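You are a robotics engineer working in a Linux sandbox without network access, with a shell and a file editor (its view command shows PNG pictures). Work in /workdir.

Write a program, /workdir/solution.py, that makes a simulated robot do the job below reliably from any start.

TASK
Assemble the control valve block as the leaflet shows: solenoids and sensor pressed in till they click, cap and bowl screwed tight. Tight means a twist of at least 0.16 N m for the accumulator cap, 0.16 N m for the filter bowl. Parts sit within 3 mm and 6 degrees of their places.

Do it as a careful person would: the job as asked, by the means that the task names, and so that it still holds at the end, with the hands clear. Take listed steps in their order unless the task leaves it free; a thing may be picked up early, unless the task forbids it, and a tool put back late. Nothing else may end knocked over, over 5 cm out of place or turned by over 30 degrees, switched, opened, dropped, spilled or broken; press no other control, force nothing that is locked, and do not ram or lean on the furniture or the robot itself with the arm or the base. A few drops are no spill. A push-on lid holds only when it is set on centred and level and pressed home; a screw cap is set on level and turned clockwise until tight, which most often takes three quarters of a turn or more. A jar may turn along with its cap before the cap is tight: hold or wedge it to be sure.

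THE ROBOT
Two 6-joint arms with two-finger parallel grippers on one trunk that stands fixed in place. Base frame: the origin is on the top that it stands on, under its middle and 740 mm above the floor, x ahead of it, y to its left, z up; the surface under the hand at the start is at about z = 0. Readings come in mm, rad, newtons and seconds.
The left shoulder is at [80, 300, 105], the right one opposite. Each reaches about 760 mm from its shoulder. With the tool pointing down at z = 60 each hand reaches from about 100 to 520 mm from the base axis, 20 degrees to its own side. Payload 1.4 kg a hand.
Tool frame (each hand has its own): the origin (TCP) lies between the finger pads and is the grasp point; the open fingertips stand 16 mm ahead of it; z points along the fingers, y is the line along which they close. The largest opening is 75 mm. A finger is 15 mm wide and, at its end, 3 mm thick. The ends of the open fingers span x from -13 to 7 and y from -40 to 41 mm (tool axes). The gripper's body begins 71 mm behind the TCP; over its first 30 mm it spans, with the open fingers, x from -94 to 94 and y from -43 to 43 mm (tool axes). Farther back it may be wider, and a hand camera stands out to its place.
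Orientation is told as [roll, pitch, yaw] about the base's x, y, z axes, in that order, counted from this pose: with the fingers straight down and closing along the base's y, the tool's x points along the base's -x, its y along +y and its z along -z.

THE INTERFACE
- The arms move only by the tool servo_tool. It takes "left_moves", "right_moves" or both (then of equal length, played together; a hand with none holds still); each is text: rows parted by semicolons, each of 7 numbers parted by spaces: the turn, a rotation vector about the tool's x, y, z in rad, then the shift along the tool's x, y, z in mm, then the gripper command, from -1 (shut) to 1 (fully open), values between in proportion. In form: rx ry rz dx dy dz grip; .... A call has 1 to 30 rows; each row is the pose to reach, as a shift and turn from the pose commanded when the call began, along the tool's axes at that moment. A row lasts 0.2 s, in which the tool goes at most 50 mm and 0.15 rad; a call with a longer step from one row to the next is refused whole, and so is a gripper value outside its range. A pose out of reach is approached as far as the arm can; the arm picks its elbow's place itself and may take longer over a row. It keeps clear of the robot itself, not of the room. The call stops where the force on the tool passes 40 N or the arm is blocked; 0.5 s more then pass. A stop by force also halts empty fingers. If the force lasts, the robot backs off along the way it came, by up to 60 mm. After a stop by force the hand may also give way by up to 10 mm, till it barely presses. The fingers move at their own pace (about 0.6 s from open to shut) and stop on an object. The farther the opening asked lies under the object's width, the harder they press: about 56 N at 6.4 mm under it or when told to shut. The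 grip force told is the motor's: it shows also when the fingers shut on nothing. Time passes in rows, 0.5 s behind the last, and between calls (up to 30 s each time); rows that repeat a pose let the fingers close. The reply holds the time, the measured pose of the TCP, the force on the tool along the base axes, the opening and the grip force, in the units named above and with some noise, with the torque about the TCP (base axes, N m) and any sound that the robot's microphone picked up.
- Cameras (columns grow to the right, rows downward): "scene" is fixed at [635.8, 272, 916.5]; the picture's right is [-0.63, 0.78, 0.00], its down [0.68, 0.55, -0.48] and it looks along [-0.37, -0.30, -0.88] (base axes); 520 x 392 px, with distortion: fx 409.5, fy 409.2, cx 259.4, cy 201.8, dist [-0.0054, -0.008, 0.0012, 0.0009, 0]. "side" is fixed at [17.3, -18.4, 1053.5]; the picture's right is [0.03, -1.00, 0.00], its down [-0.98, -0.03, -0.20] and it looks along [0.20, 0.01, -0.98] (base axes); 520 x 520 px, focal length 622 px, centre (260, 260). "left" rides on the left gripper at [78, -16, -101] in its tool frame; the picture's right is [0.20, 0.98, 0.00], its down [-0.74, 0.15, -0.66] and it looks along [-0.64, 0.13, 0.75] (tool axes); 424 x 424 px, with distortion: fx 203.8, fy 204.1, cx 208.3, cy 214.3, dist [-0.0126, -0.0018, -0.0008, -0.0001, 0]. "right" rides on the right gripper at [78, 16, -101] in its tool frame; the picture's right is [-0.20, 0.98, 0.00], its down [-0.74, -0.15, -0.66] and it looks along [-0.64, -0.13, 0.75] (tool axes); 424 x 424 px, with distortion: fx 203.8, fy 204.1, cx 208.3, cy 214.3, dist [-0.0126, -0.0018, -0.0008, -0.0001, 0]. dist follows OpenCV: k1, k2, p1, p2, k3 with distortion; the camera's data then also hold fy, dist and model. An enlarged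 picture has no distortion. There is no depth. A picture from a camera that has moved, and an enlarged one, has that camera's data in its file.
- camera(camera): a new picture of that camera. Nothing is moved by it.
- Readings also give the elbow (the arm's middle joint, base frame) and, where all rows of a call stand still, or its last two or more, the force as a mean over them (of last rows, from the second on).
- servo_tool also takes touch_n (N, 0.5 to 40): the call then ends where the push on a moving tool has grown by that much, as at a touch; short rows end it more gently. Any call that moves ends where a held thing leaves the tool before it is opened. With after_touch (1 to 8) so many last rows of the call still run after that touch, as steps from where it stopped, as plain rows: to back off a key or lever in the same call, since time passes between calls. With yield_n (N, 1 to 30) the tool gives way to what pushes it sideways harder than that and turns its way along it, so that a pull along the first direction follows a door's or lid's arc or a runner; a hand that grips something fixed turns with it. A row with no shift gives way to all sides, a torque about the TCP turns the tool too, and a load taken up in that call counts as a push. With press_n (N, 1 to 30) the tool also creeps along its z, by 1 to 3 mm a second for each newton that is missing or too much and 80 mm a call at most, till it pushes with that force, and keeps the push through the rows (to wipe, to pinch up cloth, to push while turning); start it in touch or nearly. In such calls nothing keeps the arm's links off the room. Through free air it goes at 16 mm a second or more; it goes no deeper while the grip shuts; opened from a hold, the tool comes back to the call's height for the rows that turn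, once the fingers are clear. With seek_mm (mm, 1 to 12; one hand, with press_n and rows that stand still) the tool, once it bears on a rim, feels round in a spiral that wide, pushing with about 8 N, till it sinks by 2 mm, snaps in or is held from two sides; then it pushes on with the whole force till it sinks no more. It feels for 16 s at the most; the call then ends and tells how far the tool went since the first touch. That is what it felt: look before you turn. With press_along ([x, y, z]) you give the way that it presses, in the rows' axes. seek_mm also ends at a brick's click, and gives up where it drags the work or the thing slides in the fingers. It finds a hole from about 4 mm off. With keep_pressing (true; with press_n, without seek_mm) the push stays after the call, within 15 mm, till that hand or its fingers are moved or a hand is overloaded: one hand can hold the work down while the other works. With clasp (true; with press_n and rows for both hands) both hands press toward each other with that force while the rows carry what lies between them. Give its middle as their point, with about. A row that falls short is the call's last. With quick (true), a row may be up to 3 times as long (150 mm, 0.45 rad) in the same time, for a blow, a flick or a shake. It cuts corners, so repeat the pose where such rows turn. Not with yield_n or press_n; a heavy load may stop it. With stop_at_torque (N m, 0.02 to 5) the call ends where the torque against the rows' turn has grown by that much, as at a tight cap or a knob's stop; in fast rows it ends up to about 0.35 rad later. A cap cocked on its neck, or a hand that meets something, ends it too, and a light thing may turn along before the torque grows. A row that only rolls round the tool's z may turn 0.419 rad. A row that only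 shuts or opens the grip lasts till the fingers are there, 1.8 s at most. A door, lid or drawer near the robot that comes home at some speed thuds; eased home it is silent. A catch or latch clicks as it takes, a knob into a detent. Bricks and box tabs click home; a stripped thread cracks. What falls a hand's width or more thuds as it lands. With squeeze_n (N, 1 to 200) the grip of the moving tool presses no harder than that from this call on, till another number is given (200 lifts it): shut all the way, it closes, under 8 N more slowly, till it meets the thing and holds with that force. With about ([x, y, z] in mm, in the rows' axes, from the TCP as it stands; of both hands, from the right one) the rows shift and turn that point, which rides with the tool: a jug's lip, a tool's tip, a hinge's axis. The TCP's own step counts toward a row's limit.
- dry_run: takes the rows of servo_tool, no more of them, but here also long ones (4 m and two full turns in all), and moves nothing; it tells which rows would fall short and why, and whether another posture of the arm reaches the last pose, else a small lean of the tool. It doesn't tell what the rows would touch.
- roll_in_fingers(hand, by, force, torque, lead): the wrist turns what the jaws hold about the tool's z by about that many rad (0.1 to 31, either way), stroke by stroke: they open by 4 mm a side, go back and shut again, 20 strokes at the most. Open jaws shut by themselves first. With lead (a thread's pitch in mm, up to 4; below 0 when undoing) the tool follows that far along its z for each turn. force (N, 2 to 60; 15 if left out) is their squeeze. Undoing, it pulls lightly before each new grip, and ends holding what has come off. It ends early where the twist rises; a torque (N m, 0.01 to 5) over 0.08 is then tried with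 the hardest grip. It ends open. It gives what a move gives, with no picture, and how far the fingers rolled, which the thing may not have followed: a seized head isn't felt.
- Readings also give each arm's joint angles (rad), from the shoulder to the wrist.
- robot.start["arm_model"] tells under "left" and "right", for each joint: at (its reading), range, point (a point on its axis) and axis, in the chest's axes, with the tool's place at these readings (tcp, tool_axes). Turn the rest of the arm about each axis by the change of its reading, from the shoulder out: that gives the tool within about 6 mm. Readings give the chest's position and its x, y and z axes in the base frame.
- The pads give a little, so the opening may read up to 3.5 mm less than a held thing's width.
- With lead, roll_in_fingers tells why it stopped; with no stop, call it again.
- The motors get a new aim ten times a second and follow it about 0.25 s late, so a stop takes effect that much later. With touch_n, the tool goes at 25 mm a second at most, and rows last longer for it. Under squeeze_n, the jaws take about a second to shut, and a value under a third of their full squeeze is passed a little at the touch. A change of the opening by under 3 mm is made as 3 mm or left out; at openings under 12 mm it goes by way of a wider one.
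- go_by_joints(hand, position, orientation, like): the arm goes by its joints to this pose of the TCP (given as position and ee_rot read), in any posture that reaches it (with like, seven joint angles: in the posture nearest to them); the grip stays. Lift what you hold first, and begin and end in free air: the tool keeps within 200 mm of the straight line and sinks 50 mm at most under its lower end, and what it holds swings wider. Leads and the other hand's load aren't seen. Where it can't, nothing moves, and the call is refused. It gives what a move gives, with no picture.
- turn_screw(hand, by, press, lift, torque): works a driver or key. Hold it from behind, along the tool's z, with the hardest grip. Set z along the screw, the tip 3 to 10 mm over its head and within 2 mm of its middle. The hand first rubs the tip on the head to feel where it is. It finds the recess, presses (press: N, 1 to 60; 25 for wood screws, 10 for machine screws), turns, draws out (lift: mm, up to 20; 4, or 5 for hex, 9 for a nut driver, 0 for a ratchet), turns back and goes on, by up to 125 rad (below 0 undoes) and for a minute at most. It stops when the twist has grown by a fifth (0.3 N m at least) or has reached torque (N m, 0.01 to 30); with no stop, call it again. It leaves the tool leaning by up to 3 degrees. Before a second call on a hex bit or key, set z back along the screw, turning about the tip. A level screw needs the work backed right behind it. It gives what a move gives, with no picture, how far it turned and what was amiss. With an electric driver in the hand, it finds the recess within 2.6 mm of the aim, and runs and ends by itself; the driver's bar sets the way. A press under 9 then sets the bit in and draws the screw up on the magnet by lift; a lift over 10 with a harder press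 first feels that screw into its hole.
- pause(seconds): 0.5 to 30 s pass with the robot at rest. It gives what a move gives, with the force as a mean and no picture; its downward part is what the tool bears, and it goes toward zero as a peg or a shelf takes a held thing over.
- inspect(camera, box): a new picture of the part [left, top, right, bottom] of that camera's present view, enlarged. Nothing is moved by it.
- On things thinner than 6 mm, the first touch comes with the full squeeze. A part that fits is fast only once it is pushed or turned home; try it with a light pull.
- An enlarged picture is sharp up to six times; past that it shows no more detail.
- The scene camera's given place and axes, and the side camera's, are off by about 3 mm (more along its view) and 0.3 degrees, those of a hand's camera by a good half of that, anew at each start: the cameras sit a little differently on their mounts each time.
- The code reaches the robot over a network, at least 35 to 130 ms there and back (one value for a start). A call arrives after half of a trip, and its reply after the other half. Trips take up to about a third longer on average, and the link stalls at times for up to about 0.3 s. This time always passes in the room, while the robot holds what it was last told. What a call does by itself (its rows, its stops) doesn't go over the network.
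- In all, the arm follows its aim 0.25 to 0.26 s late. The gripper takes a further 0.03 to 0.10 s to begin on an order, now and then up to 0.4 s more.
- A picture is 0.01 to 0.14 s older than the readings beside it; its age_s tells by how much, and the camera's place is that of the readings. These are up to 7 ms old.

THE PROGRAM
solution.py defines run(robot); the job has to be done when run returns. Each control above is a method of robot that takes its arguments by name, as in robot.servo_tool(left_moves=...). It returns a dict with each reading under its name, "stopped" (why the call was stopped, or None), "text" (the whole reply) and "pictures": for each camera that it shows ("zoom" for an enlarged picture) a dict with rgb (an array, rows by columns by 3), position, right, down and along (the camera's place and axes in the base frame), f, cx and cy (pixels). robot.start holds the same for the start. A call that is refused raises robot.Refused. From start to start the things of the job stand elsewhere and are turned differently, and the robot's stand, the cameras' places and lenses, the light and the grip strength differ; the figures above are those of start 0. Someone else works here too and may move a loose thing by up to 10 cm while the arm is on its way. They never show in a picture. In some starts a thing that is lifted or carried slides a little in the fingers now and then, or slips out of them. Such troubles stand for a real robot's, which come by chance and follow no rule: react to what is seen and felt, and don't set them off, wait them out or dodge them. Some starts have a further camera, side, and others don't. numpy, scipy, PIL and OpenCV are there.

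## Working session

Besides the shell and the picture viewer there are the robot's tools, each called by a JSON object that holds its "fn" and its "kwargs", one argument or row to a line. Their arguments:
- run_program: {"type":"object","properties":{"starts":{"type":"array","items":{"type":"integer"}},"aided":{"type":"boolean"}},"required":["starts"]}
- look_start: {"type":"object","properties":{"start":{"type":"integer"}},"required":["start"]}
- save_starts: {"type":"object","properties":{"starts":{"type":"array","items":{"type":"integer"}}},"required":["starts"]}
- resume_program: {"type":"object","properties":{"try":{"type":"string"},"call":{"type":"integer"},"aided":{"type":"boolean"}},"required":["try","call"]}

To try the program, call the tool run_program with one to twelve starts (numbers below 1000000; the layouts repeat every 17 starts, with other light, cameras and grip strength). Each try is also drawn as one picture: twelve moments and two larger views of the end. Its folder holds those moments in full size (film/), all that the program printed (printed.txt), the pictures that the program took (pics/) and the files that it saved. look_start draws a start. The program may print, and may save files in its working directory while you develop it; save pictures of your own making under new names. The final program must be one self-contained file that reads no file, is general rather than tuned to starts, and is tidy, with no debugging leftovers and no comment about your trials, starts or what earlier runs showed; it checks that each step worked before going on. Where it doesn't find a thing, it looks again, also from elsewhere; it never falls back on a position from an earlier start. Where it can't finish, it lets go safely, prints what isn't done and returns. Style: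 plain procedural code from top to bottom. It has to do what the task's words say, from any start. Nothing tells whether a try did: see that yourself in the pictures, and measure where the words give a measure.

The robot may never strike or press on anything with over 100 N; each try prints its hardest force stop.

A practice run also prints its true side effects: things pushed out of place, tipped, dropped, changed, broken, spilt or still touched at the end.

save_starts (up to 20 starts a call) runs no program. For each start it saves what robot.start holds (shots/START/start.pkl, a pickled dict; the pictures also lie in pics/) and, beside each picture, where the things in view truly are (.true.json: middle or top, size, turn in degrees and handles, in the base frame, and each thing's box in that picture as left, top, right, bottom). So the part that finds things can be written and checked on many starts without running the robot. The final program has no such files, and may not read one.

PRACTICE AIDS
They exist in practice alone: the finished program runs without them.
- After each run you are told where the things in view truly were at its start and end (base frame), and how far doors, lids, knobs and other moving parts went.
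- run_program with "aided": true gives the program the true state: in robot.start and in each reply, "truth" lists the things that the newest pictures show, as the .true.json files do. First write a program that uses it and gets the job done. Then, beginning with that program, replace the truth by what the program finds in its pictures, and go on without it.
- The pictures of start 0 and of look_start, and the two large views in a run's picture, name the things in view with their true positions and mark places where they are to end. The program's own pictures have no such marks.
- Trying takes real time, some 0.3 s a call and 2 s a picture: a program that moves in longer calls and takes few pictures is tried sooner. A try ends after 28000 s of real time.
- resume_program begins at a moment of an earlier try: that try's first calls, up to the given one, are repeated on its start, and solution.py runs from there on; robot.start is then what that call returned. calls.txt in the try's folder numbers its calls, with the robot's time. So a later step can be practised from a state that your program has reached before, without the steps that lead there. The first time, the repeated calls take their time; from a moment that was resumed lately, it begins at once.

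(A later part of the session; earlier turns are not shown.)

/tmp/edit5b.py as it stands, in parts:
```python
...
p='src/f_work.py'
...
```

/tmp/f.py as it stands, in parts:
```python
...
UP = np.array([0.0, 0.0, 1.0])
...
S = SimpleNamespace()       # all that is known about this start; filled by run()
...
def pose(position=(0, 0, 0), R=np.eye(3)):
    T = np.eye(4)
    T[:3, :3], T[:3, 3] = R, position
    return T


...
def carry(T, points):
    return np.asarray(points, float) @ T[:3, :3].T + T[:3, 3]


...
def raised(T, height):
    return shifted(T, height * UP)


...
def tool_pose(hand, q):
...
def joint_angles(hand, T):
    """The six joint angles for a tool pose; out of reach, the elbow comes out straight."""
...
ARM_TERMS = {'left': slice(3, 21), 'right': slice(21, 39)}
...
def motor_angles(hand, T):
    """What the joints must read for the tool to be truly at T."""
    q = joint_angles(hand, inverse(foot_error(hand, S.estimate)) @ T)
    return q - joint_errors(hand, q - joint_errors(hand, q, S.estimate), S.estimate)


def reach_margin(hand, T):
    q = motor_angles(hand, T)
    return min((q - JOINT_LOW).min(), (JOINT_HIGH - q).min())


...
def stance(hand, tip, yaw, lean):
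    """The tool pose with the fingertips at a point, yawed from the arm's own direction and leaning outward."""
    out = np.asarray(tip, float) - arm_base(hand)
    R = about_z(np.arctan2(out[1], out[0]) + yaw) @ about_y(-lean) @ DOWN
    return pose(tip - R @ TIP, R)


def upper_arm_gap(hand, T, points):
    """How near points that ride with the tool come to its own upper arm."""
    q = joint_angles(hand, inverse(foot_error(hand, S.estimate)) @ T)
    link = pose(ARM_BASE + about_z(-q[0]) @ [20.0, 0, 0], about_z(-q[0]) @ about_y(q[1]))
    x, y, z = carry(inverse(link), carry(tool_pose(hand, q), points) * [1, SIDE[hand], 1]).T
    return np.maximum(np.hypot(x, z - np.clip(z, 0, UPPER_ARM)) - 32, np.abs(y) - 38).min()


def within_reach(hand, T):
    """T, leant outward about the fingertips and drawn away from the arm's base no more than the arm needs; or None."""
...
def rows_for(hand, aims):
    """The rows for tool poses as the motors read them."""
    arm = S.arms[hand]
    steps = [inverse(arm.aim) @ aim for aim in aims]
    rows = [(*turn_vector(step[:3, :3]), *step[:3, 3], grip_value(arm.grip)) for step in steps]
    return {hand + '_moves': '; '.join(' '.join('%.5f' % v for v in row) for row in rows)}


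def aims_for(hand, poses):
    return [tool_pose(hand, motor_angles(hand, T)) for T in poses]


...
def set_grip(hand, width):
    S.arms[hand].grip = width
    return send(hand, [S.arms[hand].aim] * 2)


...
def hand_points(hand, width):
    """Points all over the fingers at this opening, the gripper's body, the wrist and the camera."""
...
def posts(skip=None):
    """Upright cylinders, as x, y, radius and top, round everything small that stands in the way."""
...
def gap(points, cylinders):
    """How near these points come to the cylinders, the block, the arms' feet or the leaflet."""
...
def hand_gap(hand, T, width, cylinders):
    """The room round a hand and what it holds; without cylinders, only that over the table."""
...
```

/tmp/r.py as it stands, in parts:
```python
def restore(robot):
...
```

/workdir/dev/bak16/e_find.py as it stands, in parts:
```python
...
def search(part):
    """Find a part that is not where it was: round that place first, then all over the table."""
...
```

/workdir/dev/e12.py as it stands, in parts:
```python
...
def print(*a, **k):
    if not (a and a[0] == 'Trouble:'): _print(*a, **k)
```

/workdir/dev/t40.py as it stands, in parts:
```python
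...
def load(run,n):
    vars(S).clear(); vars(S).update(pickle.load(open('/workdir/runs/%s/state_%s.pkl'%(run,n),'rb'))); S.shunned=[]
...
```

```bash
cd /workdir/dev; for f in e*.py t*.py; do echo "$f: $(head -1 $f | cut -c1-150)"; done; cat mk.sh res.py; grep -l dry_run e*.py t*.py
```

```text
e1.py: def run(robot):
e10.py: 
e11.py: 
e12.py: 
e13.py: 
e14.py: 
e2.py: def proj(p, X):
e3.py: import pickle
e4.py: C = {}
e5.py: 
e6.py: 
e7.py: 
e8.py: 
e9.py: 
ed.py: def sub(path, old, new, count=1):
t1.py: from replay import *
t10.py: from replay import *
t11.py: from replay import *
t12.py: from replay import *
t13.py: from replay import *
t14.py: """planner on the true layouts, in the order of the job"""
t15.py: from rv import *
t16.py: from rv import *
t17.py: """planner statistics for dropped parts"""
t18.py: from rv import *
t19.py: """kinematic dry run of the whole job: t19.py first last move_chance drop_chance seed"""
t2.py: from replay import *
t20.py: """debug a failure of t19: t20.py file"""
t21.py: from rv import *
t22.py: """collects close-ups with fitted poses from run 019"""
t23.py: from rv import *
t24.py: """scan each profile vertex over (dr,dz) with refitted poses"""
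t25.py: """refit the hold in given calls"""
t26.py: """survey detection on recorded runs against the layout's truth"""
t27.py: from replay import *
t28.py: from replay import *
t29.py: from replay import *
t3.py: from replay import *
t30.py: from rv import *
t31.py: from rv import *
t32.py: from rv import *
t33.py: from t19 import *
t34.py: """t34.py run x y : crops round a place in all survey views, with likeness of some kinds"""
t35.py: """t35.py run calls.. : pose, joints, force line at calls"""
t36.py: from rv import *
t37.py: """own likeness against the best rival's, in the first look at each part"""
t38.py: """map of fetchable places round the right base: t38.py kind lying"""
t39.py: """spot_parts on logged surveys against the layouts' truth"""
t4.py: from replay import *
t40.py: """t40 run state kind : why can a part not be planned"""
t41.py: from t40 import *
t42.py: """refit logged measures: share and least"""
t43.py: from t42 import *
t44.py: """t44 run [first last]: replay the logged searches, list the candidates"""
t45.py: """t45 run:call:kind ... : new look_at on a logged (whole, close) pair; call = the close-up's"""
t46.py: from t42 import *
t47.py: from t19 import *
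t48.py: """tones of lying parts, from logged good measures"""
t49.py: from t42 import *
t5.py: from util import *
t50.py: from t42 import *
t51.py: from t42 import *
t52.py: """redo the survey's evaluation from logs; compare holders, spots and plans"""
t53.py: from t42 import *
t54.py: import pickle,numpy as np,cv2
t55.py: from t42 import *
t6.py: from replay import *
t7.py: from replay import *
t8.py: from replay import *
t9.py: from replay import *
#!/bin/bash
cd /workdir; cat src/[a-y]_*.py "$@" dev/shim.py > solution.py; python3 -m py_compile solution.py
"""res.py run state_call : prints a header that restores S from that checkpoint"""
import sys,pickle,base64,zlib,numpy as np
d=pickle.load(open('/workdir/runs/%s/state_%s.pkl'%(sys.argv[1],sys.argv[2]),'rb'))
for a in d['arms'].values():
    for k in ('view','plain'):
        v=getattr(a,k,None)
        if v is not None: v.rgb=np.zeros((1,1,3),np.float32); v.maps=None
print('''
def restore(robot):
    import pickle, base64, zlib
    vars(S).clear(); vars(S).update(pickle.loads(zlib.decompress(base64.b64decode(%r))))
    S.robot = robot
    if 'left_position' in robot.start: take_readings(robot.start)
    for arm in S.arms.values():
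        arm.aim = arm.read
        if arm.held is None: arm.grip = arm.width
'''%base64.b64encode(zlib.compress(pickle.dumps(d))).decode())
e13.py
e14.py
```

```bash
cd /workdir; cat src/e_find.py
```

```text
# ---------------------------------------------------------------- looking round

LOOK_HEIGHT = 135.0


def look_pose(hand, heading, radius, yaw=0.0, lean=-0.1):
    tip = arm_base(hand) * [1, 1, 0] + [radius * np.cos(heading), radius * np.sin(heading), LOOK_HEIGHT]
    return within_reach(hand, stance(hand, tip, yaw, lean))


def go_to(hand, T, width=0.0):
    take_turn(hand)
    travel(hand, T, width)


def find_block():
    """Sweep the table until the block's rings show."""
    for radius, hand, heading in product((290, 200, 370), HANDS, (-0.7, -1.15, -0.2, 0.4)):
        go_to(hand, look_pose(hand, heading * SIDE[hand], radius))
        view = snap(hand)
        T, merit = search_rings(view, np.arange(170, 480, 5.0), np.arange(-450, 450, 5.0), np.arange(-0.3, 0.31, 0.06))
        S.estimate[:3] = T[0, 3], T[1, 3], np.arctan2(T[1, 0], T[0, 0])
        if merit > 0.45 and sight_block(view) is not None:
            return
    raise Trouble('the block was not found')


def table_grid(step, centre=None, reach=None):
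    """The x and y of a grid over the work area, or over the part of it round a point."""
    xs, ys = np.arange(40, S.estimate[0] + 280, step), S.estimate[1] + np.arange(-470, 470, step)
    if centre is None:
        return xs, ys
    return xs[np.abs(xs - centre[0]) < reach], ys[np.abs(ys - centre[1]) < reach]


def imagined_view(hand, T):
    view = SimpleNamespace(**vars(S.arms[hand].plain))
    view.pose = T @ view.mount
    return view


def share_in_view(hand, T, points, skip):
    """The share of these points that neither the block nor a part hides from the camera at this tool pose."""
    eye = imagined_view(hand, T).pose[:3, 3]
    return np.mean(~behind_block(points + UP, eye) & ~behind_parts(points, eye, skip))


def pose_to_see(hand, point, yaw, lean):
    """The tool pose at looking height from which a point shows well clear of the fingers."""
    T = stance(hand, point, yaw, lean)
    eye, ray = imagined_view(hand, T).pose[:3, 3], T[:3, :3] @ [-0.28, 0, 0.96]
    way = (eye[2] + LOOK_HEIGHT - 2 * point[2]) / -ray[2]
    return shifted(T, point - way * ray - eye)


def best_look(points, skip=None):
    """The hand and its pose that show these points best."""
    best, most, middle, cylinders = None, -np.inf, points.mean(0), posts()
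    for hand in HANDS:
        for lean in (0.3, 0.05, -0.2, 0.55, 0.8):
            for yaw in (0, 0.5, -0.5, 1, -1, 1.5, -1.5):
                T = pose_to_see(hand, middle, yaw, lean)
                merit = 20 * share_in_view(hand, T, points, skip) - abs(yaw) - 4 * abs(lean - 0.3)
                merit -= np.linalg.norm(middle - arm_base(hand)) / 100
                if merit > most and reach_margin(hand, T) > 0.02 and hand_gap(hand, T, 0, cylinders) > 15:
                    best, most = (hand, T), merit
    return best


def covering_looks(xs, ys, planned=()):
    """Looks, as (hand, pose), that show every place of this grid from about two sides."""
    points = surface_grid(xs, ys).reshape(-1, 3) + 8 * UP
    cylinders, choices = posts(), []
    for hand in HANDS:
        for heading in np.arange(-1.25, 1.3, 0.25):
            for radius, yaw in ((175, 0), (175, 1.3), (175, -1.3), (260, 0), (350, 0), (440, 0)):
                T = look_pose(hand, heading, radius, yaw)
                if T is not None and T[0, 3] < S.estimate[0] + 150 and hand_gap(hand, T, 0, cylinders) > 20:
                    choices.append((hand, T))
    views = [imagined_view(*look) for look in list(planned) + choices]
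    gains = np.minimum([worth(view, points) * ~behind_parts(points, view.pose[:3, 3], None) for view in views], 0.4)
    seen, looks = gains[:len(planned)].sum(0), list(planned)
    while True:
        added = (np.sqrt(np.minimum(seen + gains[len(planned):], 0.7)) - np.sqrt(np.minimum(seen, 0.7))).sum(1)
        if added.max() < 0.003 * len(points) + 0.8:
            break
        looks.append(choices[added.argmax()])
        seen = seen + gains[len(planned) + added.argmax()]
    return sorted(looks, key=lambda look: (look[0] != S.working, look[0], joint_angles(*look)[0]))


def take_looks(looks):
    views = []
    for hand, T in looks:
        go_to(hand, T)
        views.append(sighted(hand))
    for view in views:
        view.pose = camera_pose(view, S.estimate)
    return [view for view in views if len(table_pixels(view)) > 60]


def survey():
    """Find the block, calibrate both arms on it, and find the parts and what else stands about."""
    for hand in HANDS:
        S.arms[hand].grip = 0.0
        rise(hand, 40)
        S.arms[hand].plain = snap(hand)
    find_block()
    planned = []
    for hand in HANDS:
        out = (block_pose()[:3, 3] - arm_base(hand))[:2]
        planned += [(hand, look_pose(hand, np.arctan2(out[1], out[0]), min(np.linalg.norm(out), 450), yaw, lean))
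                    for yaw, lean in ((0, 0.1), (-0.8, 0.37), (0.8, 0.2), (0, 0.65))]
    for y in (60, -60):
        planned.append(best_look(carry(block_pose(), segment((BLOCK_FACE[1] + 8, y - 50, -44),
                                                             (BLOCK_FACE[1] + 8, y + 50, -44), 9)[0])))
    views = take_looks(covering_looks(*table_grid(25), list(filter(None, planned))))
    S.leaflet = find_leaflet(views)
    for kind, T, merit in spot_parts(views, list(PROFILES) + ['solenoid'] * 3, *table_grid(3)):
        note('   spotted', kind, T[:3, 3], '%.2f' % merit)
        S.parts.append(SimpleNamespace(kind=kind, pose=T if merit > 0.18 else None, last=T[:3, 3], fitted=False))
    S.holders = find_holders(views)


# ---------------------------------------------------------------- making sure of a part

FINE = [3, 2, 1.6, 1.5, 1.2, 1.2]


def close_up(hand, kind, T):
    return snap(hand, middle_of(kind, T), 1.4 * np.hypot(HEIGHT[kind], 2 * RADIUS[kind]))


def best_fit(view, mask, outline, starts, spread):
    """The best of the fits from these starts; the first one is favoured."""
    fits = [fit_outline([(view, mask)], outline, T, spread, FINE) for T in starts]
    return max(fits, key=lambda fit: fit.matched * fit.share * (1.2 if fit is fits[0] else 1))


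def measure(hand, kind, T, skip=None):
    """The fit of a part that is about at T, in an enlarged picture; None if no such part shows there.

    It is fitted both ways round. A poor fit is bettered by trying the part tilted, nearer and farther.
    """
    close, middle, axis = close_up(hand, kind, T), middle_of(kind, T), T[:3, 2]
    mask, ray = loose_mask(close, skip), unit(middle - close.pose[:3, 3])
    outline = part_outline(kind, RACK_DEPTH * (kind in BORES and T[2, 2] > 0.7))
    ends = (np.eye(4), pose(HEIGHT[kind] * UP, about_x(np.pi)))
    if abs(T[2, 2]) > 0.7:
        starts = [shifted(T, way * unit(ray * [1, 1, 0])) for way in (0, 3, -3)]
        spread = spread_of([3, 3, 2], [0.004, 0.004, 1e-4])
    else:
        starts = [shifted(turned_about(T, middle, angle * UP), step)
                  for step in [np.zeros(3), *circle((0, 0, 0), 3.5, 6)[0]] for angle in (0, 0.1, -0.1, 0.2, -0.2)]
        spread = spread_of([3, 3, 2], [0.01, 0.01, 0.1])
    fit, other = (best_fit(close, mask, outline, [each @ end for each in starts], spread) for end in ends)
    note('measure', kind, 'moved', middle_of(kind, fit.pose) - middle, 'at', middle_of(kind, fit.pose), fit.pose[:3, 2], 'share %.2f least %.2f' % (fit.share, fit.least), fit.matched, 'reversed %.2f' % other.share)
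    fit = other = other if other.share > fit.share + 0.04 + 0.08 * T[2, 2] else fit
    before, spread = 0.0, spread_of(3, 0.1)
    while before + 0.03 < other.share < 0.8:
        before, T = other.share, other.pose
        starts = [turned_about(T @ end, middle_of(kind, T), T[:3, :3] @ vector)
                  for end in ends for vector in circle((0, 0, 0), 0.2, 8)[0]]
        starts = [shifted(each, way * ray) for each in (best_fit(close, mask, outline, starts, spread).pose, T)
                  for way in (0, 7, -7, 14, -14)]
        other = best_fit(close, mask, outline, starts, spread)
        note('   other', middle_of(kind, other.pose), other.pose[:3, 2], 'share %.2f least %.2f' % (other.share, other.least), other.matched)
        fit = other if other.share > fit.share + 0.1 else fit
    if kind in REVERSIBLE and fit.pose[:3, 2] @ (axis + 3 * UP) < 0:
        fit.pose = fit.pose @ ends[1]
    sure = fit.share > (0.72 if is_leaning(fit.pose[:3, 2]) else 0.62) and fit.least > 0.5 and fit.matched > 30
    return fit if sure and is_possible(kind, fit.pose) else None


def identify(hand, view, kind, guess):
    """The pose of a part of this kind near a guess; None if there is none, or something else."""
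    fit = measure(hand, kind, guess)
    plain = fit is not None and kind not in BORES and fit.least > 0.8 and fit.matched > 120
    return fit.pose if plain or fit is not None and looks_like(view, kind, fit.pose) else None


def best_shift(view, part, reach):
    """The best likeness of a part within some reach of its pose, and the pose that has it."""
    near = np.arange(-reach, reach + 0.1, 1.5)
    shifts = grid_of(near, near)
    merit = likeness_map([view], part.kind, middle_of(part.kind, part.pose) + shifts, part.pose[:3, 2], part)
    shift = shifts[np.unravel_index(merit.argmax(), merit.shape)] * (merit.max() > 0.05)
    note('shift', part.kind, 'merit %.2f' % merit.max(), shift)
    return merit.max(), shifted(part.pose, shift)


def sighted(hand):
    """A new view, put right by the block where that shows."""
    view = snap(hand)
    sight_block(view)
    return view


def examine(hand, part, reach):
    """The pose of a loose part within some reach of where it was; None if it is not there."""
    fit = measure(hand, part.kind, best_shift(sighted(hand), part, reach)[1], part)
    return None if fit is None else fit.pose


def notice_moves(hand, view, target):
    """Look for loose parts that somebody has put near the target."""
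    def firmness(part):
        return 0 if part.pose is None else 1 + (best_shift(view, part, 3)[0] > 0.15), np.linalg.norm(part.last - spot)

    grid = grid_of(*table_grid(3, target.last, 100))
    others = [part for part in S.parts if not part.fitted and (part is not target or part.pose is None)]
    for kind in sorted({part.kind for part in others}) if grid.size else ():
        merit = likeness_map([view], kind, grid + HEIGHT[kind] / 2 * UP, UP)
        spot = grid[np.unravel_index(merit.argmax(), merit.shape)]
        if merit.max() > 0.25: note('   stray?', kind, spot, '%.2f' % merit.max())
        T = identify(hand, view, kind, pose(spot)) if merit.max() > 0.25 else None
        if T is not None:
            place_at(min([part for part in others if part.kind == kind], key=firmness), T)


def place_at(part, T):
    """Keep a part's new pose, or None for not known, and the last place at which it was thought to be."""
    part.pose = T
    part.last = part.last if T is None else middle_of(part.kind, T)


def look_at(part):
    """Go and look at a loose part, however it has come to rest. Its pose is None afterwards if it is not there."""
    look = best_look(part_hull(part.kind, part.pose), part)
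    if look is None:
        part.pose = None
        return
    go_to(*look)
    view = sighted(look[0])
    expected, part.pose = best_shift(view, part, 12)[1], None
    others = likely_poses([view], part.kind, *table_grid(2, part.last, 25), (0, 0.4, -0.4, 0.8, -0.8, 1.2, -1.2))
    for guess in chain([expected], islice(others, 4)):
        place_at(part, identify(look[0], view, part.kind, guess))
        if part.pose is not None:
            break
    notice_moves(look[0], view, part)


def locate(part):
    """Make sure where a loose part is. If it has gone, search round that place first, then all over the table."""
    def untried(T):
        return all(np.linalg.norm(middle_of(part.kind, T) - other) > 20 for other in tried)

    if part.pose is not None:
        look_at(part)
    centre, tried = part.last, []
    for reach, step, guesses in ((135, 20, 4), (240, 25, 5), (2000, 25, 10)):
        if part.pose is None:
            views = take_looks(covering_looks(*table_grid(step, centre, reach)))
            note('search', part.kind, centre, reach, len(views))
            poses = likely_poses(views, part.kind, *table_grid(3, centre, reach), [LYING_SLOPE.get(part.kind, 0)])
            for T in islice(filter(untried, poses), guesses):
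                place_at(part, T)
                tried.append(part.last)
                look_at(part)
                if part.pose is not None:
                    break
    if part.pose is None:
        part.last = centre
        raise Trouble('the %s was not found' % part.kind)
```

```bash
cd /workdir/dev; cat e13.py; echo ------; cat e14.py; echo -----; cat e10.py; echo ----; cat t38.py; ls /workdir/runs | head -60 | tr '\n' ' '
```

```text
def run(robot):
    """which yaw and lean the guard allows near the base"""
    begin(robot)
    print([(j['range']) for j in robot.start['arm_model']['left']['joints']] if 'joints' in robot.start['arm_model']['left'] else robot.start['arm_model']['left'])
    for hand in HANDS:
        follow(hand, arc(hand, hand_pose(hand), within_reach(hand, raised(hand_pose(hand), 60))))
    follow('left', arc('left', hand_pose('left'), stance('left', (250, 480, 150), 0, 0.3)))
    def ask(hand, tip, yaw, lean):
        arm = S.arms[hand]
        T = stance(hand, np.array(tip, float), yaw, lean)
        Ts = [raised(T, h) for h in (30, 20, 10, 0)]
        m = min(reach_margin(hand, t) for t in Ts)
        if m < -0.07: return '.'
        top = within_reach(hand, raised(T, 70))
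        if top is None: return '?'
        q0, q1 = joint_angles(hand, arm.aim), motor_angles(hand, top)
        way = [tool_pose(hand, q0 + s * (q1 - q0)) for s in np.linspace(0.1, 1, 10)]
        t = S.robot.dry_run(**rows_for(hand, way + aims_for(hand, Ts)))['text']
        short = re.search(r'fall short: row ([\d, ]*\d)', t)
        rows = [] if short is None else [int(v) for v in short[1].split(',')]
        if not rows: return '#' if m > 0.02 else '+'
        if max(rows) <= 10: return 'w'
        why = re.search(r'\(row \d+: ([^;]*);', t)[1]
        WHY.add(why)
        return 'b' if 'body' in why else 'j' if 'joint' in why else 'o'
    WHY = set()
    for hand, tip, w in (('left', (130, 250, 23), 32), ('right', (130, 250, 23), 32), ('left', (100, 188, 21), 38), ('right', (100, 188, 21), 38)):
        if hand == 'left' and tip[0] == 100: follow('right', arc('right', hand_pose('right'), stance('right', (250, -480, 150), 0, 0.3)))
        set_grip(hand, w); set_grip(hand, w)
        print(hand, tip)
        for lean in np.arange(-0.8, 1.0, 0.15):
            print('%5.2f' % lean, ''.join(ask(hand, tip, yaw, lean) for yaw in np.arange(-2.4, 2.41, 0.2)))
    print(WHY)
------

def run(robot):
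    """how near the guard lets the fingertips come to the pole and the base"""
    begin(robot)
    for hand in HANDS:
        follow(hand, arc(hand, hand_pose(hand), within_reach(hand, raised(hand_pose(hand), 60))))
    follow('left', arc('left', hand_pose('left'), stance('left', (250, 480, 150), 0, 0.3)))
    hand = 'right'
    arm = S.arms[hand]
    def ask(tip, heading, lean, side, way, length):
        """tool z leans toward heading by lean; side: spin about the tool's z"""
        R = about_z(heading) @ about_y(-lean) @ DOWN @ about_z(side)
        T = pose(np.array(tip, float) - R @ TIP, R)
        Ts = [shifted(T, np.array(way) * d) for d in np.linspace(0, length, 16)]
        def margin(t):
            q = joint_angles(hand, t); return min((q - JOINT_LOW).min(), (JOINT_HIGH - q).min())
        if margin(T) < -0.05: return 'no reach'
        q0, q1 = joint_angles(hand, arm.aim), joint_angles(hand, T)
        top = joint_angles(hand, raised(T, 40))
        rows = [tool_pose(hand, q0 + s * (top - q0)) for s in np.linspace(0.1, 1, 10)] + Ts
        t = S.robot.dry_run(**rows_for(hand, rows))['text']
        short = re.search(r'fall short: row ([\d, ]*\d)', t)
        if short is None: return 'all free'
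        rows = [int(v) for v in short[1].split(',')]
        why = re.search(r'\(row \d+: ([^;]*); short by ([\d.]+)', t)
        k = rows[0] - 11
        if k < 1: return 'early %s %s' % (rows[0], why[1])
        at = shifted(Ts[k], -np.array(way) * float(why[2]))
        P = carry(at, hand_points(hand, round(arm.width)))
        return 'tip %s %s margin %.2f' % (carry(at, TIP).round(0), why[1], margin(at))
    for w in (0, 40):
        set_grip(hand, w); set_grip(hand, w)
        print('width', w)
        for z in (5, 25, 45, 65, 90, 130):
            for lean, side in ((0.7, 0), (0.3, 0)):
                print(' pole', z, lean, ask((0, -160, z), np.pi / 2, lean, side, (0, 1, 0), 135) if 0 else '',
                      ask((110, -110, z), 3 * np.pi / 4, lean, side, (-0.707, 0.707, 0), 135), '|',
                      ask((160, 0, z), np.pi, lean, np.pi / 2, (-1, 0, 0), 135))
        for z in (5, 25, 45, 65):
            print(' base front', z, ask((170, -300, z), np.pi, 0.4, np.pi, (-1, 0, 0), 90), '|', ask((170, -240, z), np.pi, 0.4, np.pi, (-1, 0, 0), 120),
                  '|', ask((170, -210, z), np.pi, 0.4, np.pi, (-1, 0, 0), 120))
            print(' base end', z, ask((70, -460, z), np.pi / 2, 0.3, np.pi, (0, 1, 0), 120), '|', ask((90, -460, z), np.pi / 2, 0.3, np.pi, (0, 1, 0), 120),
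                  '|', ask((110, -460, z), np.pi / 2, 0.3, np.pi, (0, 1, 0), 120))
-----

def run(robot):
    restore(robot)
    S.tried_spots = getattr(S, 'tried_spots', [])
    S.shunned = []
    for p in S.parts: note(p.kind, p.fitted, None if p.pose is None else p.pose[:3, 3], p.last)
    seats = [seat_of(*STEPS[i]) for i in (10, 11, 12)]
    while seats and attempt(fit_part, seats[0], tries=5):
        seats.pop(0)
    attempt(park, S.working, tries=2)
    print(len(seats))
----
"""map of fetchable places round the right base: t38.py kind lying"""
import t19,sys
from t19 import *
kind=sys.argv[1]; lying=int(sys.argv[2]); t19.rng=np.random.default_rng(0)
P=builtins.print
for x in range(50,200,15):
    s=''
    for y in range(-150,-460,-15):
        setup(0); part=[p for p in S.parts if p.kind==kind][0]; S.parts=[part]; S.holders=np.zeros((0,3)); S.estimate[:2]=310,100
        T=at_rest(kind,pose((x,y,0),about_z(t19.rng.uniform(0,7))@about_y(np.pi/2))) if lying else pose((x,y,0))
        place_at(part,T); part.true=T
        h=part_hull(kind,T)
        if np.max([np.abs(h[:,0]-60)-36,np.abs(h[:,1]+300)-100],0).min()<1: s+='B'; continue
        w=0; ok='.'
        for hand,pick in picks(part):
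            S.arms[hand].grip=width_in(kind,by_ends(inverse(pick)@T))+OPENING; ok='g'
            if robot_allows(hand,None,[pick]+[shifted(pick,st) for st in circle((0,0,-2),5,6)[0]]):
                ok='l'
                if any(next(landings(hand,part,inverse(pick)@T,q),None) for q in ((0,1) if lying else (0,))): ok='#' if hand=='right' else 'L'; break
        s+=ok
    P('%4d'%x,s,flush=True)
002_start0 003_start1 004_start8 006_start0 007_start1 007_start13 007_start17 007_start2 007_start4 008_start17 009_start1 010_start0 010_start1 010_start3 010_start8 011_start10 011_start11 011_start12 011_start13 011_start14 011_start15 011_start2 011_start4 011_start5 011_start6 011_start7 011_start9 012_start0 013_start0 014_start0 014_start3 015_start3 016_start0 016_start3 016_start5 016_start8 017_start8 018_start8 019_start18 019_start21 019_start23 019_start28 020_start19 020_start25 020_start27 020_start29 020_start30 020_start32 020_start33 020_start40 021_start0 022_start0 023_start34 023_start37 023_start39 023_start41 023_start43 023_start46 023_start48 023_start57 
```

```bash
cd /workdir; cat > dev/e15.py <<'EOF'

def run(robot):
    """which yaw and lean the guard allows at the sensor by the base"""
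    restore(robot)
    S.shunned = []
    part = [p for p in S.parts if p.kind == 'sensor'][0]
    print(part.pose[:3, 3], S.estimate[ARM_TERMS['right']].round(3))
    out = []
    hand = 'right'
    arm = S.arms[hand]
    def ask(tip, yaw, lean, w):
        T = stance(hand, np.array(tip, float), yaw, lean)
        hs = (54, 40, 30, 20, 10, 0)
        hs = [h - tip[2] for h in (54, 46, 38, 30, 23, 18)]
        Ts = [raised(T, h) for h in hs]
        ms = [reach_margin(hand, t) for t in Ts]
        if max(ms) < -0.03: return '   .   '
        top = within_reach(hand, raised(T, 70))
        if top is None: return '   ?   '
        q0, q1 = joint_angles(hand, arm.aim), motor_angles(hand, top)
        way = [tool_pose(hand, q0 + s * (q1 - q0)) for s in np.linspace(0.1, 1, 10)]
        t = S.robot.dry_run(**rows_for(hand, way + aims_for(hand, Ts)))['text']
        short = re.search(r'fall short: row ([\d, ]*\d)', t)
        rows = [] if short is None else [int(v) for v in short[1].split(',')]
        gaps = [hand_gap(hand, t_, w, posts(skip=part)) for t_ in Ts]
        out.append((w, yaw, lean, aims_for(hand, Ts), Ts, rows, t, ms, gaps))
        return ''.join('x' if 11 + i in rows else 'j' if ms[i] < 0.02 else 'g' if gaps[i] < 0.5 else '#' for i in range(6)) + ' '
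    for w in (32, 25):
        set_grip(hand, w); set_grip(hand, w)
        print('width', w)
        yaws = np.arange(-1.8, 1.81, 0.2)
        print('      ' + ''.join('%5.1f  ' % y for y in yaws))
        for lean in np.arange(-0.6, 0.61, 0.1):
            print('%5.2f' % lean, ''.join(ask(part.pose[:3, 3] + 23 * UP, yaw, lean, w) for yaw in yaws))
    import pickle
    pickle.dump(out, open('map.pkl', 'wb'))
EOF
python3 dev/res.py 039_start91 468 > /tmp/r.py; sh dev/mk.sh /tmp/r.py dev/e15.py; sed -n 465,472p runs/039_start91/calls.txt | cut -c1-200
```

```text
465 698.0 s dry_run
466 698.3 s dry_run
467 698.7 s dry_run
468 699.5 s dry_run
469 701.4 s servo_tool
470 702.1 s servo_tool
471 702.9 s servo_tool
472 708.3 s servo_tool
```

{"fn": "resume_program", "kwargs": {
  "try": "039_start91",
  "call": 468
}}

```text
start 91: the program ran to its end; ended at 731 s after 468 calls; force stops 0; side effects: none; picture: runs/040_start91/film.png
truly, at the start (base frame, mm): green valve spool middle [373.0, -29.0, 28.0], turned 106.0 degrees; red valve spool middle [210.0, 225.0, 32.0], turned -90.0 degrees; blue valve spool middle [154.0, 59.0, 28.0], turned 123.0 degrees; yellow valve spool middle [210.0, 185.0, 32.0], turned -90.0 degrees; accumulator piston middle [382.0, -189.0, 17.0], turned -16.0 degrees; filter cartridge middle [356.0, 70.0, 23.0], turned 48.0 degrees; shift solenoid middle [213.0, -439.0, 27.0], turned 33.0 degrees; shift solenoid middle [372.0, -107.0, 27.0], turned 106.0 degrees; shift solenoid middle [70.0, -131.0, 27.0], turned 172.0 degrees; shift solenoid middle [223.0, -310.0, 27.0], turned -68.0 degrees; accumulator cap middle [92.0, 79.0, 14.0], turned -29.0 degrees; filter bowl middle [350.0, 185.0, 26.0], turned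 -160.0 degrees; pressure sensor middle [127.0, -250.0, 22.0], turned 3.0 degrees; leaflet middle [563.0, -163.0, 133.0], turned -105.0 degrees; small seal box middle [585.0, -520.0, 24.0], turned -92.0 degrees; small seal bin middle [603.0, -520.0, 38.0], turned -91.0 degrees
truly, at the end (base frame, mm): green valve spool middle [373.0, -29.0, 28.0], turned 106.0 degrees; red valve spool middle [210.0, 225.0, 32.0], turned -90.0 degrees; blue valve spool middle [154.0, 59.0, 28.0], turned 123.0 degrees; yellow valve spool middle [210.0, 185.0, 32.0], turned -90.0 degrees; accumulator piston middle [290.0, -25.0, 61.0], turned 14.0 degrees; filter cartridge middle [290.0, -108.0, 79.0], turned 53.0 degrees; shift solenoid middle [213.0, -439.0, 27.0], turned 33.0 degrees; shift solenoid middle [372.0, -107.0, 27.0], turned 106.0 degrees; shift solenoid middle [70.0, -131.0, 27.0], turned 172.0 degrees; shift solenoid middle [223.0, -310.0, 27.0], turned -68.0 degrees; accumulator cap middle [290.0, -25.0, 70.0], turned -106.0 degrees; filter bowl middle [290.0, -108.0, 82.0], turned 146.0 degrees; pressure sensor middle [127.0, -250.0, 22.0], turned 3.0 degrees; small seal box middle [585.0, -520.0, 24.0], turned -92.0 degrees; small seal bin middle [603.0, -520.0, 38.0], turned -91.0 degrees; small plug box middle [585.0, -650.0, 24.0], turned -90.0 degrees
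xxxx xxxxxx xxxxxx xxxxxx xxxxxx xxxxxx xxxxxx xxxxxx xxxxxx xxxxxx xxxxxx xxxxxx xxxxxx xxxxxx xxxxxx    .   
 0.40 xxxxxx xxxxxx xxxxxx xxxxxx xxxxxx xxxxxx xxxxxx xxxxxx xxxxxx xxxxxx xxxxxx xxxxxx xxxxxx xxxxxx xxxxxx xxxxxx xxxxxx    .      .   
 0.50    .   xxxxxx xxxxxx xxxxxx xxxxxx xxxxxx xxxxxx xxxxxx xxxxxx xxxxxx xxxxxx xxxxxx xxxxxx xxxxxx xxxxxx xxxxxx    .      .      .   
 0.60    .      .   xxxxxx xxxxxx xxxxxx xxxxxx xxxxxx xxxxxx xxxxxx    ?      ?   xxxxxx xxxxxx xxxxxx xxxxxx    .      .      .      .   
width 25
       -1.8   -1.6   -1.4   -1.2   -1.0   -0.8   -0.6   -0.4   -0.2   -0.0    0.2    0.4    0.6    0.8    1.0    1.2    1.4    1.6    1.8  
-0.60 xxxxxx #ggxxx #ggggg #ggggg #ggggg jggggg jggggg jggggg jggggg jggggg jggggg jggggg jggggg gggggg gggggg #ggggx #ggxxx #gxxxx xxxxxx 
-0.50 xxxxxx gxxxxx ##gggg ##gggg ##gggg ##gggg ##gggg ##gggg ##gggg ##gggx gggggg gggggg gggggg gggggg ##gggg ##gggx ##ggxx gxxxxx xxxxxx 
-0.40 xxxxxx gxxxxx ##xxxx ####gg ####gg ###ggg #ggggg #ggggg #ggxxx gxxxxx ggxxxx gggxxx gggggx gggggg ###ggg ##gggx ##gxxx gxxxxx xxxxxx 
-0.30 xxxxxx xxxxxx xxxxxx #xxxxx ###### ###### gggggg gggggg xxxxxx xxxxxx xxxxxx gxxxxx ggggxx gggggg ##gggg ##gxxx ggxxxx xxxxxx xxxxxx 
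-0.20 xxxxxx xxxxxx xxxxxx xxxxxx xxxxxx ###### gggggg ggggxx xxxxxx xxxxxx xxxxxx gxxxxx gggxxx #ggggg ##xxxx #xxxxx gxxxxx xxxxxx xxxxxx 
-0.10 xxxxxx xxxxxx xxxxxx xxxxxx xxxxxx xxx### gggggg ggxxxx xxxxxx xxxxxx xxxxxx xxxxxx ggxxxx xxxxxx xxxxxx xxxxxx xxxxxx xxxxxx xxxxxx 
-0.00 xxxxxx xxxxxx xxxxxx xxxxxx xxxxxx xxxxxx xxxggg ggxxxx xxxxxx xxxxxx xxxxxx xxxxxx xxxxxx xxxxxx xxxxxx xxxxxx xxxxxx xxxxxx xxxxxx 
 0.10 xxxxxx xxxxxx xxxxxx xxxxxx xxxxxx xxxxxx xxxxxx gxxxxx xxxxxx xxxxxx xxxxxx xxxxxx xxxxxx xxxxxx xxxxxx xxxxxx xxxxxx xxxxxx xxxxxx 
 0.20 xxxxxx xxxxxx xxxxxx xxxxxx xxxxxx xxxxxx xxxxxx xxxxxx xxxxxx xxxxxx xxxxxx xxxxxx xxxxxx xxxxxx xxxxxx xxxxxx xxxxxx xxxxxx xxxxxx 
 0.30 xxxxxx xxxxxx xxxxxx xxxxxx xxxxxx xxxxxx xxxxxx xxxxxx xxxxxx xxxxxx xxxxxx xxxxxx xxxxxx xxxxxx xxxxxx xxxxxx xxxxxx xxxxxx    .   
 0.40 xxxxxx xxxxxx xxxxxx xxxxxx xxxxxx xxxxxx xxxxxx xxxxxx xxxxxx xxxxxx xxxxxx xxxxxx xxxxxx xxxxxx xxxxxx xxxxxx xxxxxx    .      .   
 0.50    .   xxxxxx xxxxxx xxxxxx xxxxxx xxxxxx xxxxxx xxxxxx xxxxxx xxxxxx xxxxxx xxxxxx xxxxxx xxxxxx xxxxxx xxxxxx    .      .      .   
 0.60    .      .   xxxxxx xxxxxx xxxxxx xxxxxx xxxxxx xxxxxx xxxxxx    ?      ?   xxxxxx xxxxxx xxxxxx xxxxxx    .      .      .      .
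```

```bash
cd /workdir; cat runs/040_start91/printed.txt | head -20; cd dev; cat > t56.py <<'EOF'
from t40 import *
load('039_start91',468)
part=[p for p in S.parts if p.kind=='sensor'][0]
out=pickle.load(open('/workdir/runs/040_start91/map.pkl','rb'))
hand='right'
cyl=posts(skip=part)
for w,yaw,lean,aims,Ts,rows,t,ms,gaps in out:
    if w==32 and -0.55<lean<0.05 and -1.45<yaw<1.3 and not all(11+i in rows for i in range(6)):
        s=''
        for i in (0,2,4):
            T=Ts[i]; pts=hand_points(hand,w)
            own=upper_arm_gap(hand,T,pts); P=carry(T,pts)
            base=gap(P,cyl[3:4]); rest=gap(P,np.delete(cyl,3,0))
            s+=' | %s own %5.1f base %5.1f rest %5.1f m %.2f'%('x' if 11+i in rows else ' ',own,base,rest,ms[i])
        print('%5.2f %5.2f'%(lean,yaw),s)
EOF
python3 t56.py
```

```text
[ 129.05 -250.04    0.22] [ -0.     0.01  -0.01  -0.09  -0.02   0.03 -19.96  -1.03  -0.78  -0.01  -0.02  -0.    -4.79  -0.75   3.78   0.    -0.    -0.  ]
width 32
       -1.8   -1.6   -1.4   -1.2   -1.0   -0.8   -0.6   -0.4   -0.2   -0.0    0.2    0.4    0.6    0.8    1.0    1.2    1.4    1.6    1.8  
-0.60 xxxxxx gxxxxx #ggggg ##gggg #ggggg jggggg jggggg jggggg jggggg jggggg jggggg jggggg jggggg gggggg gggggg #gggxx #ggxxx xxxxxx xxxxxx 
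-0.50 xxxxxx xxxxxx ##xxxx ###ggg ##gggg ##gggg ##gggg ##gggg ##gggg ##gggx gggggg gggggg gggggg gggggg ##gggg ##ggxx #gxxxx xxxxxx xxxxxx 
-0.40 xxxxxx xxxxxx xxxxxx #####g ####gg ###ggg #ggggg #ggggg #ggxxx gxxxxx ggxxxx gggxxx gggggx gggggg ###ggg ##gxxx #xxxxx xxxxxx xxxxxx 
-0.30 xxxxxx xxxxxx xxxxxx xxxxxx ###### ###### gggggg gggggg xxxxxx xxxxxx xxxxxx gxxxxx ggggxx gggggg ##gxxx #xxxxx gxxxxx xxxxxx xxxxxx 
-0.20 xxxxxx xxxxxx xxxxxx xxxxxx xxxxxx ###### gggggg ggggxx xxxxxx xxxxxx xxxxxx gxxxxx gggxxx #gxxxx #xxxxx xxxxxx xxxxxx xxxxxx xxxxxx 
-0.10 xxxxxx xxxxxx xxxxxx xxxxxx xxxxxx xxxxxx gggggg ggxxxx xxxxxx xxxxxx xxxxxx xxxxxx gxxxxx xxxxxx xxxxxx xxxxxx xxxxxx xxxxxx xxxxxx 
-0.00 xxxxxx xxxxxx xxxxxx xxxxxx xxxxxx xxxxxx xxxggg ggxxxx xxxxxx xxxxxx xxxxxx xxxxxx xxxxxx xxxxxx xxxxxx xxxxxx xxxxxx xxxxxx xxxxxx 
 0.10 xxxxxx xxxxxx xxxxxx xxxxxx xxxxxx xxxxxx xxxxxx gxxxxx xxxxxx xxxxxx xxxxxx xxxxxx xxxxxx xxxxxx xxxxxx xxxxxx xxxxxx xxxxxx xxxxxx 
 0.20 xxxxxx xxxxxx xxxxxx xxxxxx xxxxxx xxxxxx xxxxxx xxxxxx xxxxxx xxxxxx xxxxxx xxxxxx xxxxxx xxxxxx xxxxxx xxxxxx xxxxxx xxxxxx xxxxxx 
 0.30 xxxxxx xxxxxx xxxxxx xxxxxx xxxxxx xxxxxx xxxxxx xxxxxx xxxxxx xxxxxx xxxxxx xxxxxx xxxxxx xxxxxx xxxxxx xxxxxx xxxxxx xxxxxx    .   
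 0.40 xxxxxx xxxxxx xxxxxx xxxxxx xxxxxx xxxxxx xxxxxx xxxxxx xxxxxx xxxxxx xxxxxx xxxxxx xxxxxx xxxxxx xxxxxx xxxxxx xxxxxx    .      .   
 0.50    .   xxxxxx xxxxxx xxxxxx xxxxxx xxxxxx xxxxxx xxxxxx xxxxxx xxxxxx xxxxxx xxxxxx xxxxxx xxxxxx xxxxxx xxxxxx    .      .      .   
 0.60    .      .   xxxxxx xxxxxx xxxxxx xxxxxx xxxxxx xxxxxx xxxxxx    ?      ?   xxxxxx xxxxxx xxxxxx xxxxxx    .      .      .      .   
width 25
       -1.8   -1.6   -1.4   -1.2   -1.0   -0.8   -0.6   -0.4   -0.2   -0.0    0.2    0.4    0.6    0.8    1.0    1.2    1.4    1.6    1.8  
-0.60 xxxxxx #ggxxx #ggggg #ggggg #ggggg jggggg jggggg jggggg jggggg jggggg jggggg jggggg jggggg gggggg gggggg #ggggx #ggxxx #gxxxx xxxxxx 
-0.50 xxxxxx gxxxxx ##gggg ##gggg ##gggg ##gggg ##gggg ##gggg ##gggg ##gggx gggggg gggggg gggggg gggggg ##gggg ##gggx ##ggxx gxxxxx xxxxxx 
-0.50 -1.40  |   own  20.9 base   6.2 rest  13.1 m 0.08 | x own  24.2 base   6.2 rest  -0.8 m 0.16 | x own  26.8 base   6.2 rest  -6.7 m 0.23
-0.50 -1.20  |   own  24.7 base  13.5 rest  13.1 m 0.07 |   own  23.5 base  13.5 rest   0.8 m 0.14 |   own  22.9 base  13.5 rest  -2.3 m 0.22
-0.50 -1.00  |   own  17.4 base  14.4 rest  13.1 m 0.06 |   own  15.7 base  14.4 rest  -0.8 m 0.13 |   own  15.9 base  13.3 rest  -8.7 m 0.20
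-0.50 -0.80  |   own   8.6 base  15.9 rest  13.1 m 0.05 |   own   8.7 base  12.0 rest  -2.9 m 0.12 |   own   7.1 base   8.3 rest -10.5 m 0.19
-0.50 -0.60  |   own   4.4 base   8.1 rest   8.1 m 0.04 |   own   2.8 base  -3.8 rest  -3.8 m 0.11 |   own   1.9 base  -8.6 rest  -8.6 m 0.17
-0.50 -0.40  |   own   5.0 base   8.6 rest   8.6 m 0.03 |   own   3.6 base  -5.5 rest  -5.5 m 0.10 |   own   3.0 base -18.8 rest -18.8 m 0.17
-0.50 -0.20  |   own   5.5 base  10.1 rest  10.1 m 0.03 |   own   4.2 base  -3.8 rest  -3.8 m 0.10 |   own   3.7 base -18.8 rest -18.8 m 0.16
-0.50 -0.00  |   own   3.6 base   8.4 rest   8.4 m 0.03 |   own   2.4 base  -3.8 rest  -3.8 m 0.10 |   own   1.9 base -15.2 rest -15.2 m 0.16
-0.50  0.20  |   own   0.4 base   8.1 rest   8.1 m 0.03 |   own  -1.0 base  -3.9 rest  -3.9 m 0.10 |   own  -1.7 base -15.9 rest -15.9 m 0.17
-0.50  0.40  |   own  -2.9 base   9.9 rest   9.9 m 0.04 |   own  -4.6 base  -4.1 rest  -4.1 m 0.11 |   own  -5.5 base -18.8 rest -18.8 m 0.18
-0.50  0.60  |   own  -6.2 base  10.1 rest  10.1 m 0.05 |   own  -8.4 base  -2.7 rest  -2.7 m 0.12 |   own  -9.8 base  -5.8 rest  -5.8 m 0.19
-0.50  0.80  |   own  -5.7 base  11.4 rest  11.4 m 0.06 |   own  -6.0 base   7.9 rest   7.9 m 0.13 |   own  -7.3 base   1.0 rest   4.5 m 0.20
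-0.50  1.00  |   own   2.1 base   7.9 rest   7.9 m 0.07 |   own   1.0 base   0.4 rest  -0.8 m 0.15 |   own  -0.1 base  -3.5 rest  -5.8 m 0.22
-0.50  1.20  |   own   7.3 base   6.2 rest   6.2 m 0.08 |   own   6.6 base  -4.4 rest  -4.4 m 0.16 | x own   4.8 base  -8.2 rest  -8.2 m 0.23
-0.40 -1.20  |   own  26.8 base  10.5 rest  16.8 m 0.09 |   own  26.7 base  10.5 rest  10.5 m 0.17 |   own  23.5 base  10.5 rest   0.6 m 0.24
-0.40 -1.00  |   own  20.5 base  14.3 rest  19.6 m 0.08 |   own  18.0 base  14.3 rest   6.2 m 0.16 |   own  18.1 base  14.3 rest  -4.5 m 0.23
-0.40 -0.80  |   own   9.3 base  16.1 rest  18.1 m 0.08 |   own   9.5 base  12.9 rest   6.2 m 0.15 |   own   7.8 base   6.6 rest  -4.5 m 0.22
-0.40 -0.60  |   own   0.5 base  15.4 rest  15.4 m 0.07 |   own  -2.3 base   3.2 rest   3.2 m 0.14 |   own  -3.1 base  -7.4 rest  -7.4 m 0.21
-0.40 -0.40  |   own   0.7 base  15.4 rest  15.4 m 0.07 |   own  -1.9 base   3.2 rest   3.2 m 0.14 |   own  -3.7 base  -7.5 rest  -7.5 m 0.21
-0.40 -0.20  |   own   1.0 base  17.5 rest  17.5 m 0.06 |   own  -1.4 base   3.2 rest   3.2 m 0.14 | x own  -3.2 base  -7.5 rest  -7.5 m 0.20
-0.40 -0.00  |   own  -0.9 base  15.4 rest  15.4 m 0.07 | x own  -3.4 base   3.2 rest   3.2 m 0.14 | x own  -5.1 base  -7.5 rest  -7.5 m 0.20
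-0.40  0.20  |   own  -4.2 base  14.1 rest  14.1 m 0.07 | x own  -6.8 base   3.2 rest   3.2 m 0.14 | x own  -8.6 base  -7.5 rest  -7.5 m 0.21
-0.40  0.40  |   own  -7.2 base  12.7 rest  12.7 m 0.07 |   own -10.1 base   3.2 rest   3.2 m 0.14 | x own -12.3 base  -7.5 rest  -7.5 m 0.21
-0.40  0.60  |   own -10.1 base  11.9 rest  11.9 m 0.08 |   own -13.4 base   7.5 rest   7.5 m 0.15 |   own -16.1 base  -4.7 rest  -2.0 m 0.22
-0.40  0.80  |   own  -3.8 base  11.7 rest  11.7 m 0.09 |   own  -4.7 base   3.1 rest   8.7 m 0.16 |   own  -7.6 base  -5.9 rest   4.3 m 0.23
-0.40  1.00  |   own   4.6 base   8.9 rest   8.9 m 0.09 |   own   2.4 base   1.9 rest   1.9 m 0.17 |   own  -1.0 base  -5.9 rest  -2.1 m 0.24
-0.40  1.20  |   own  11.8 base   6.8 rest   6.8 m 0.10 |   own   7.2 base  -2.2 rest  -2.2 m 0.17 | x own   3.3 base  -7.9 rest  -7.9 m 0.25
-0.30 -1.00  |   own  21.5 base  13.7 rest  19.5 m 0.11 |   own  18.2 base  13.7 rest  15.2 m 0.18 |   own  18.3 base  13.7 rest   6.5 m 0.25
-0.30 -0.80  |   own  10.2 base  16.0 rest  19.3 m 0.11 |   own  10.3 base  10.5 rest  15.1 m 0.18 |   own   8.8 base   6.4 rest   0.8 m 0.25
-0.30 -0.60  |   own  -1.1 base  17.5 rest  22.5 m 0.10 |   own  -0.8 base   6.0 rest   7.4 m 0.17 |   own  -2.2 base  -2.9 rest  -1.7 m 0.24
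-0.30 -0.40  |   own  -4.2 base  17.5 rest  21.9 m 0.10 |   own  -8.1 base   6.0 rest  11.9 m 0.17 |   own -11.2 base  -4.5 rest  -1.3 m 0.24
-0.30  0.40  |   own -12.1 base  12.6 rest  12.6 m 0.10 | x own -16.3 base   4.8 rest  11.7 m 0.18 | x own -19.7 base  -9.0 rest  -1.9 m 0.25
-0.30  0.60  |   own -13.4 base  11.7 rest  11.7 m 0.11 |   own -13.8 base   1.5 rest  10.5 m 0.18 | x own -15.5 base  -9.0 rest   3.5 m 0.25
-0.30  0.80  |   own  -3.3 base  11.6 rest  11.6 m 0.11 |   own  -3.6 base   1.5 rest   9.4 m 0.18 |   own  -5.9 base  -9.0 rest   5.1 m 0.25
-0.30  1.00  |   own   4.3 base   9.8 rest   9.8 m 0.11 |   own   3.5 base   0.0 rest   4.8 m 0.18 | x own   1.9 base  -9.7 rest   0.2 m 0.26
-0.30  1.20  |   own  10.8 base   5.9 rest   6.9 m 0.11 | x own   7.7 base  -3.0 rest   0.5 m 0.18 | x own   7.5 base  -9.0 rest  -7.3 m 0.26
-0.20 -0.80  |   own  13.1 base  14.8 rest  22.4 m 0.13 |   own  11.8 base   6.2 rest  15.9 m 0.20 |   own   8.0 base   6.2 rest   8.9 m 0.27
-0.20 -0.60  |   own   0.3 base  14.8 rest  25.5 m 0.13 |   own  -1.0 base   1.8 rest  13.3 m 0.20 |   own  -1.9 base  -6.3 rest   5.9 m 0.27
-0.20 -0.40  |   own  -9.7 base  14.8 rest  21.9 m 0.13 |   own -14.9 base   1.8 rest  14.7 m 0.20 | x own -15.5 base -10.2 rest   5.9 m 0.27
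-0.20  0.40  |   own -17.4 base  11.8 rest  12.3 m 0.13 | x own -22.9 base  -1.2 rest  11.3 m 0.20 | x own -27.7 base -13.2 rest   5.9 m 0.27
-0.20  0.60  |   own -10.4 base  11.5 rest  11.5 m 0.13 |   own -12.3 base  -1.2 rest   9.9 m 0.20 | x own -16.1 base -13.2 rest   5.5 m 0.27
-0.20  0.80  |   own   0.9 base   9.1 rest  11.5 m 0.13 | x own  -2.7 base  -4.2 rest   9.1 m 0.20 | x own  -7.1 base -16.2 rest   4.7 m 0.27
-0.20  1.00  |   own   8.3 base   8.7 rest   9.8 m 0.13 | x own   5.3 base  -4.2 rest   4.9 m 0.20 | x own  -0.6 base -14.9 rest   0.3 m 0.27
-0.10 -0.60  |   own  -0.0 base   9.4 rest  25.5 m 0.16 |   own   0.2 base  -3.6 rest  19.8 m 0.23 |   own  -0.7 base  -6.7 rest  13.7 m 0.30
-0.10 -0.40  |   own -14.3 base   9.4 rest  21.9 m 0.16 | x own -14.6 base  -5.1 rest  19.8 m 0.23 | x own -14.7 base -17.0 rest  14.2 m 0.30
-0.10  0.60  |   own -11.4 base   7.9 rest  11.3 m 0.15 | x own -12.2 base  -6.6 rest   9.3 m 0.22 | x own -12.9 base -20.1 rest   5.4 m 0.29
-0.00 -0.60  | x own   2.2 base   6.0 rest  25.5 m 0.18 | x own  -2.2 base  -6.9 rest  25.3 m 0.25 |   own  -2.0 base  -6.9 rest  17.8 m 0.32
-0.00 -0.40  |   own -12.7 base   6.0 rest  21.1 m 0.18 | x own -15.0 base -10.0 rest  20.0 m 0.25 | x own -15.0 base -21.2 rest  18.7 m 0.32
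```

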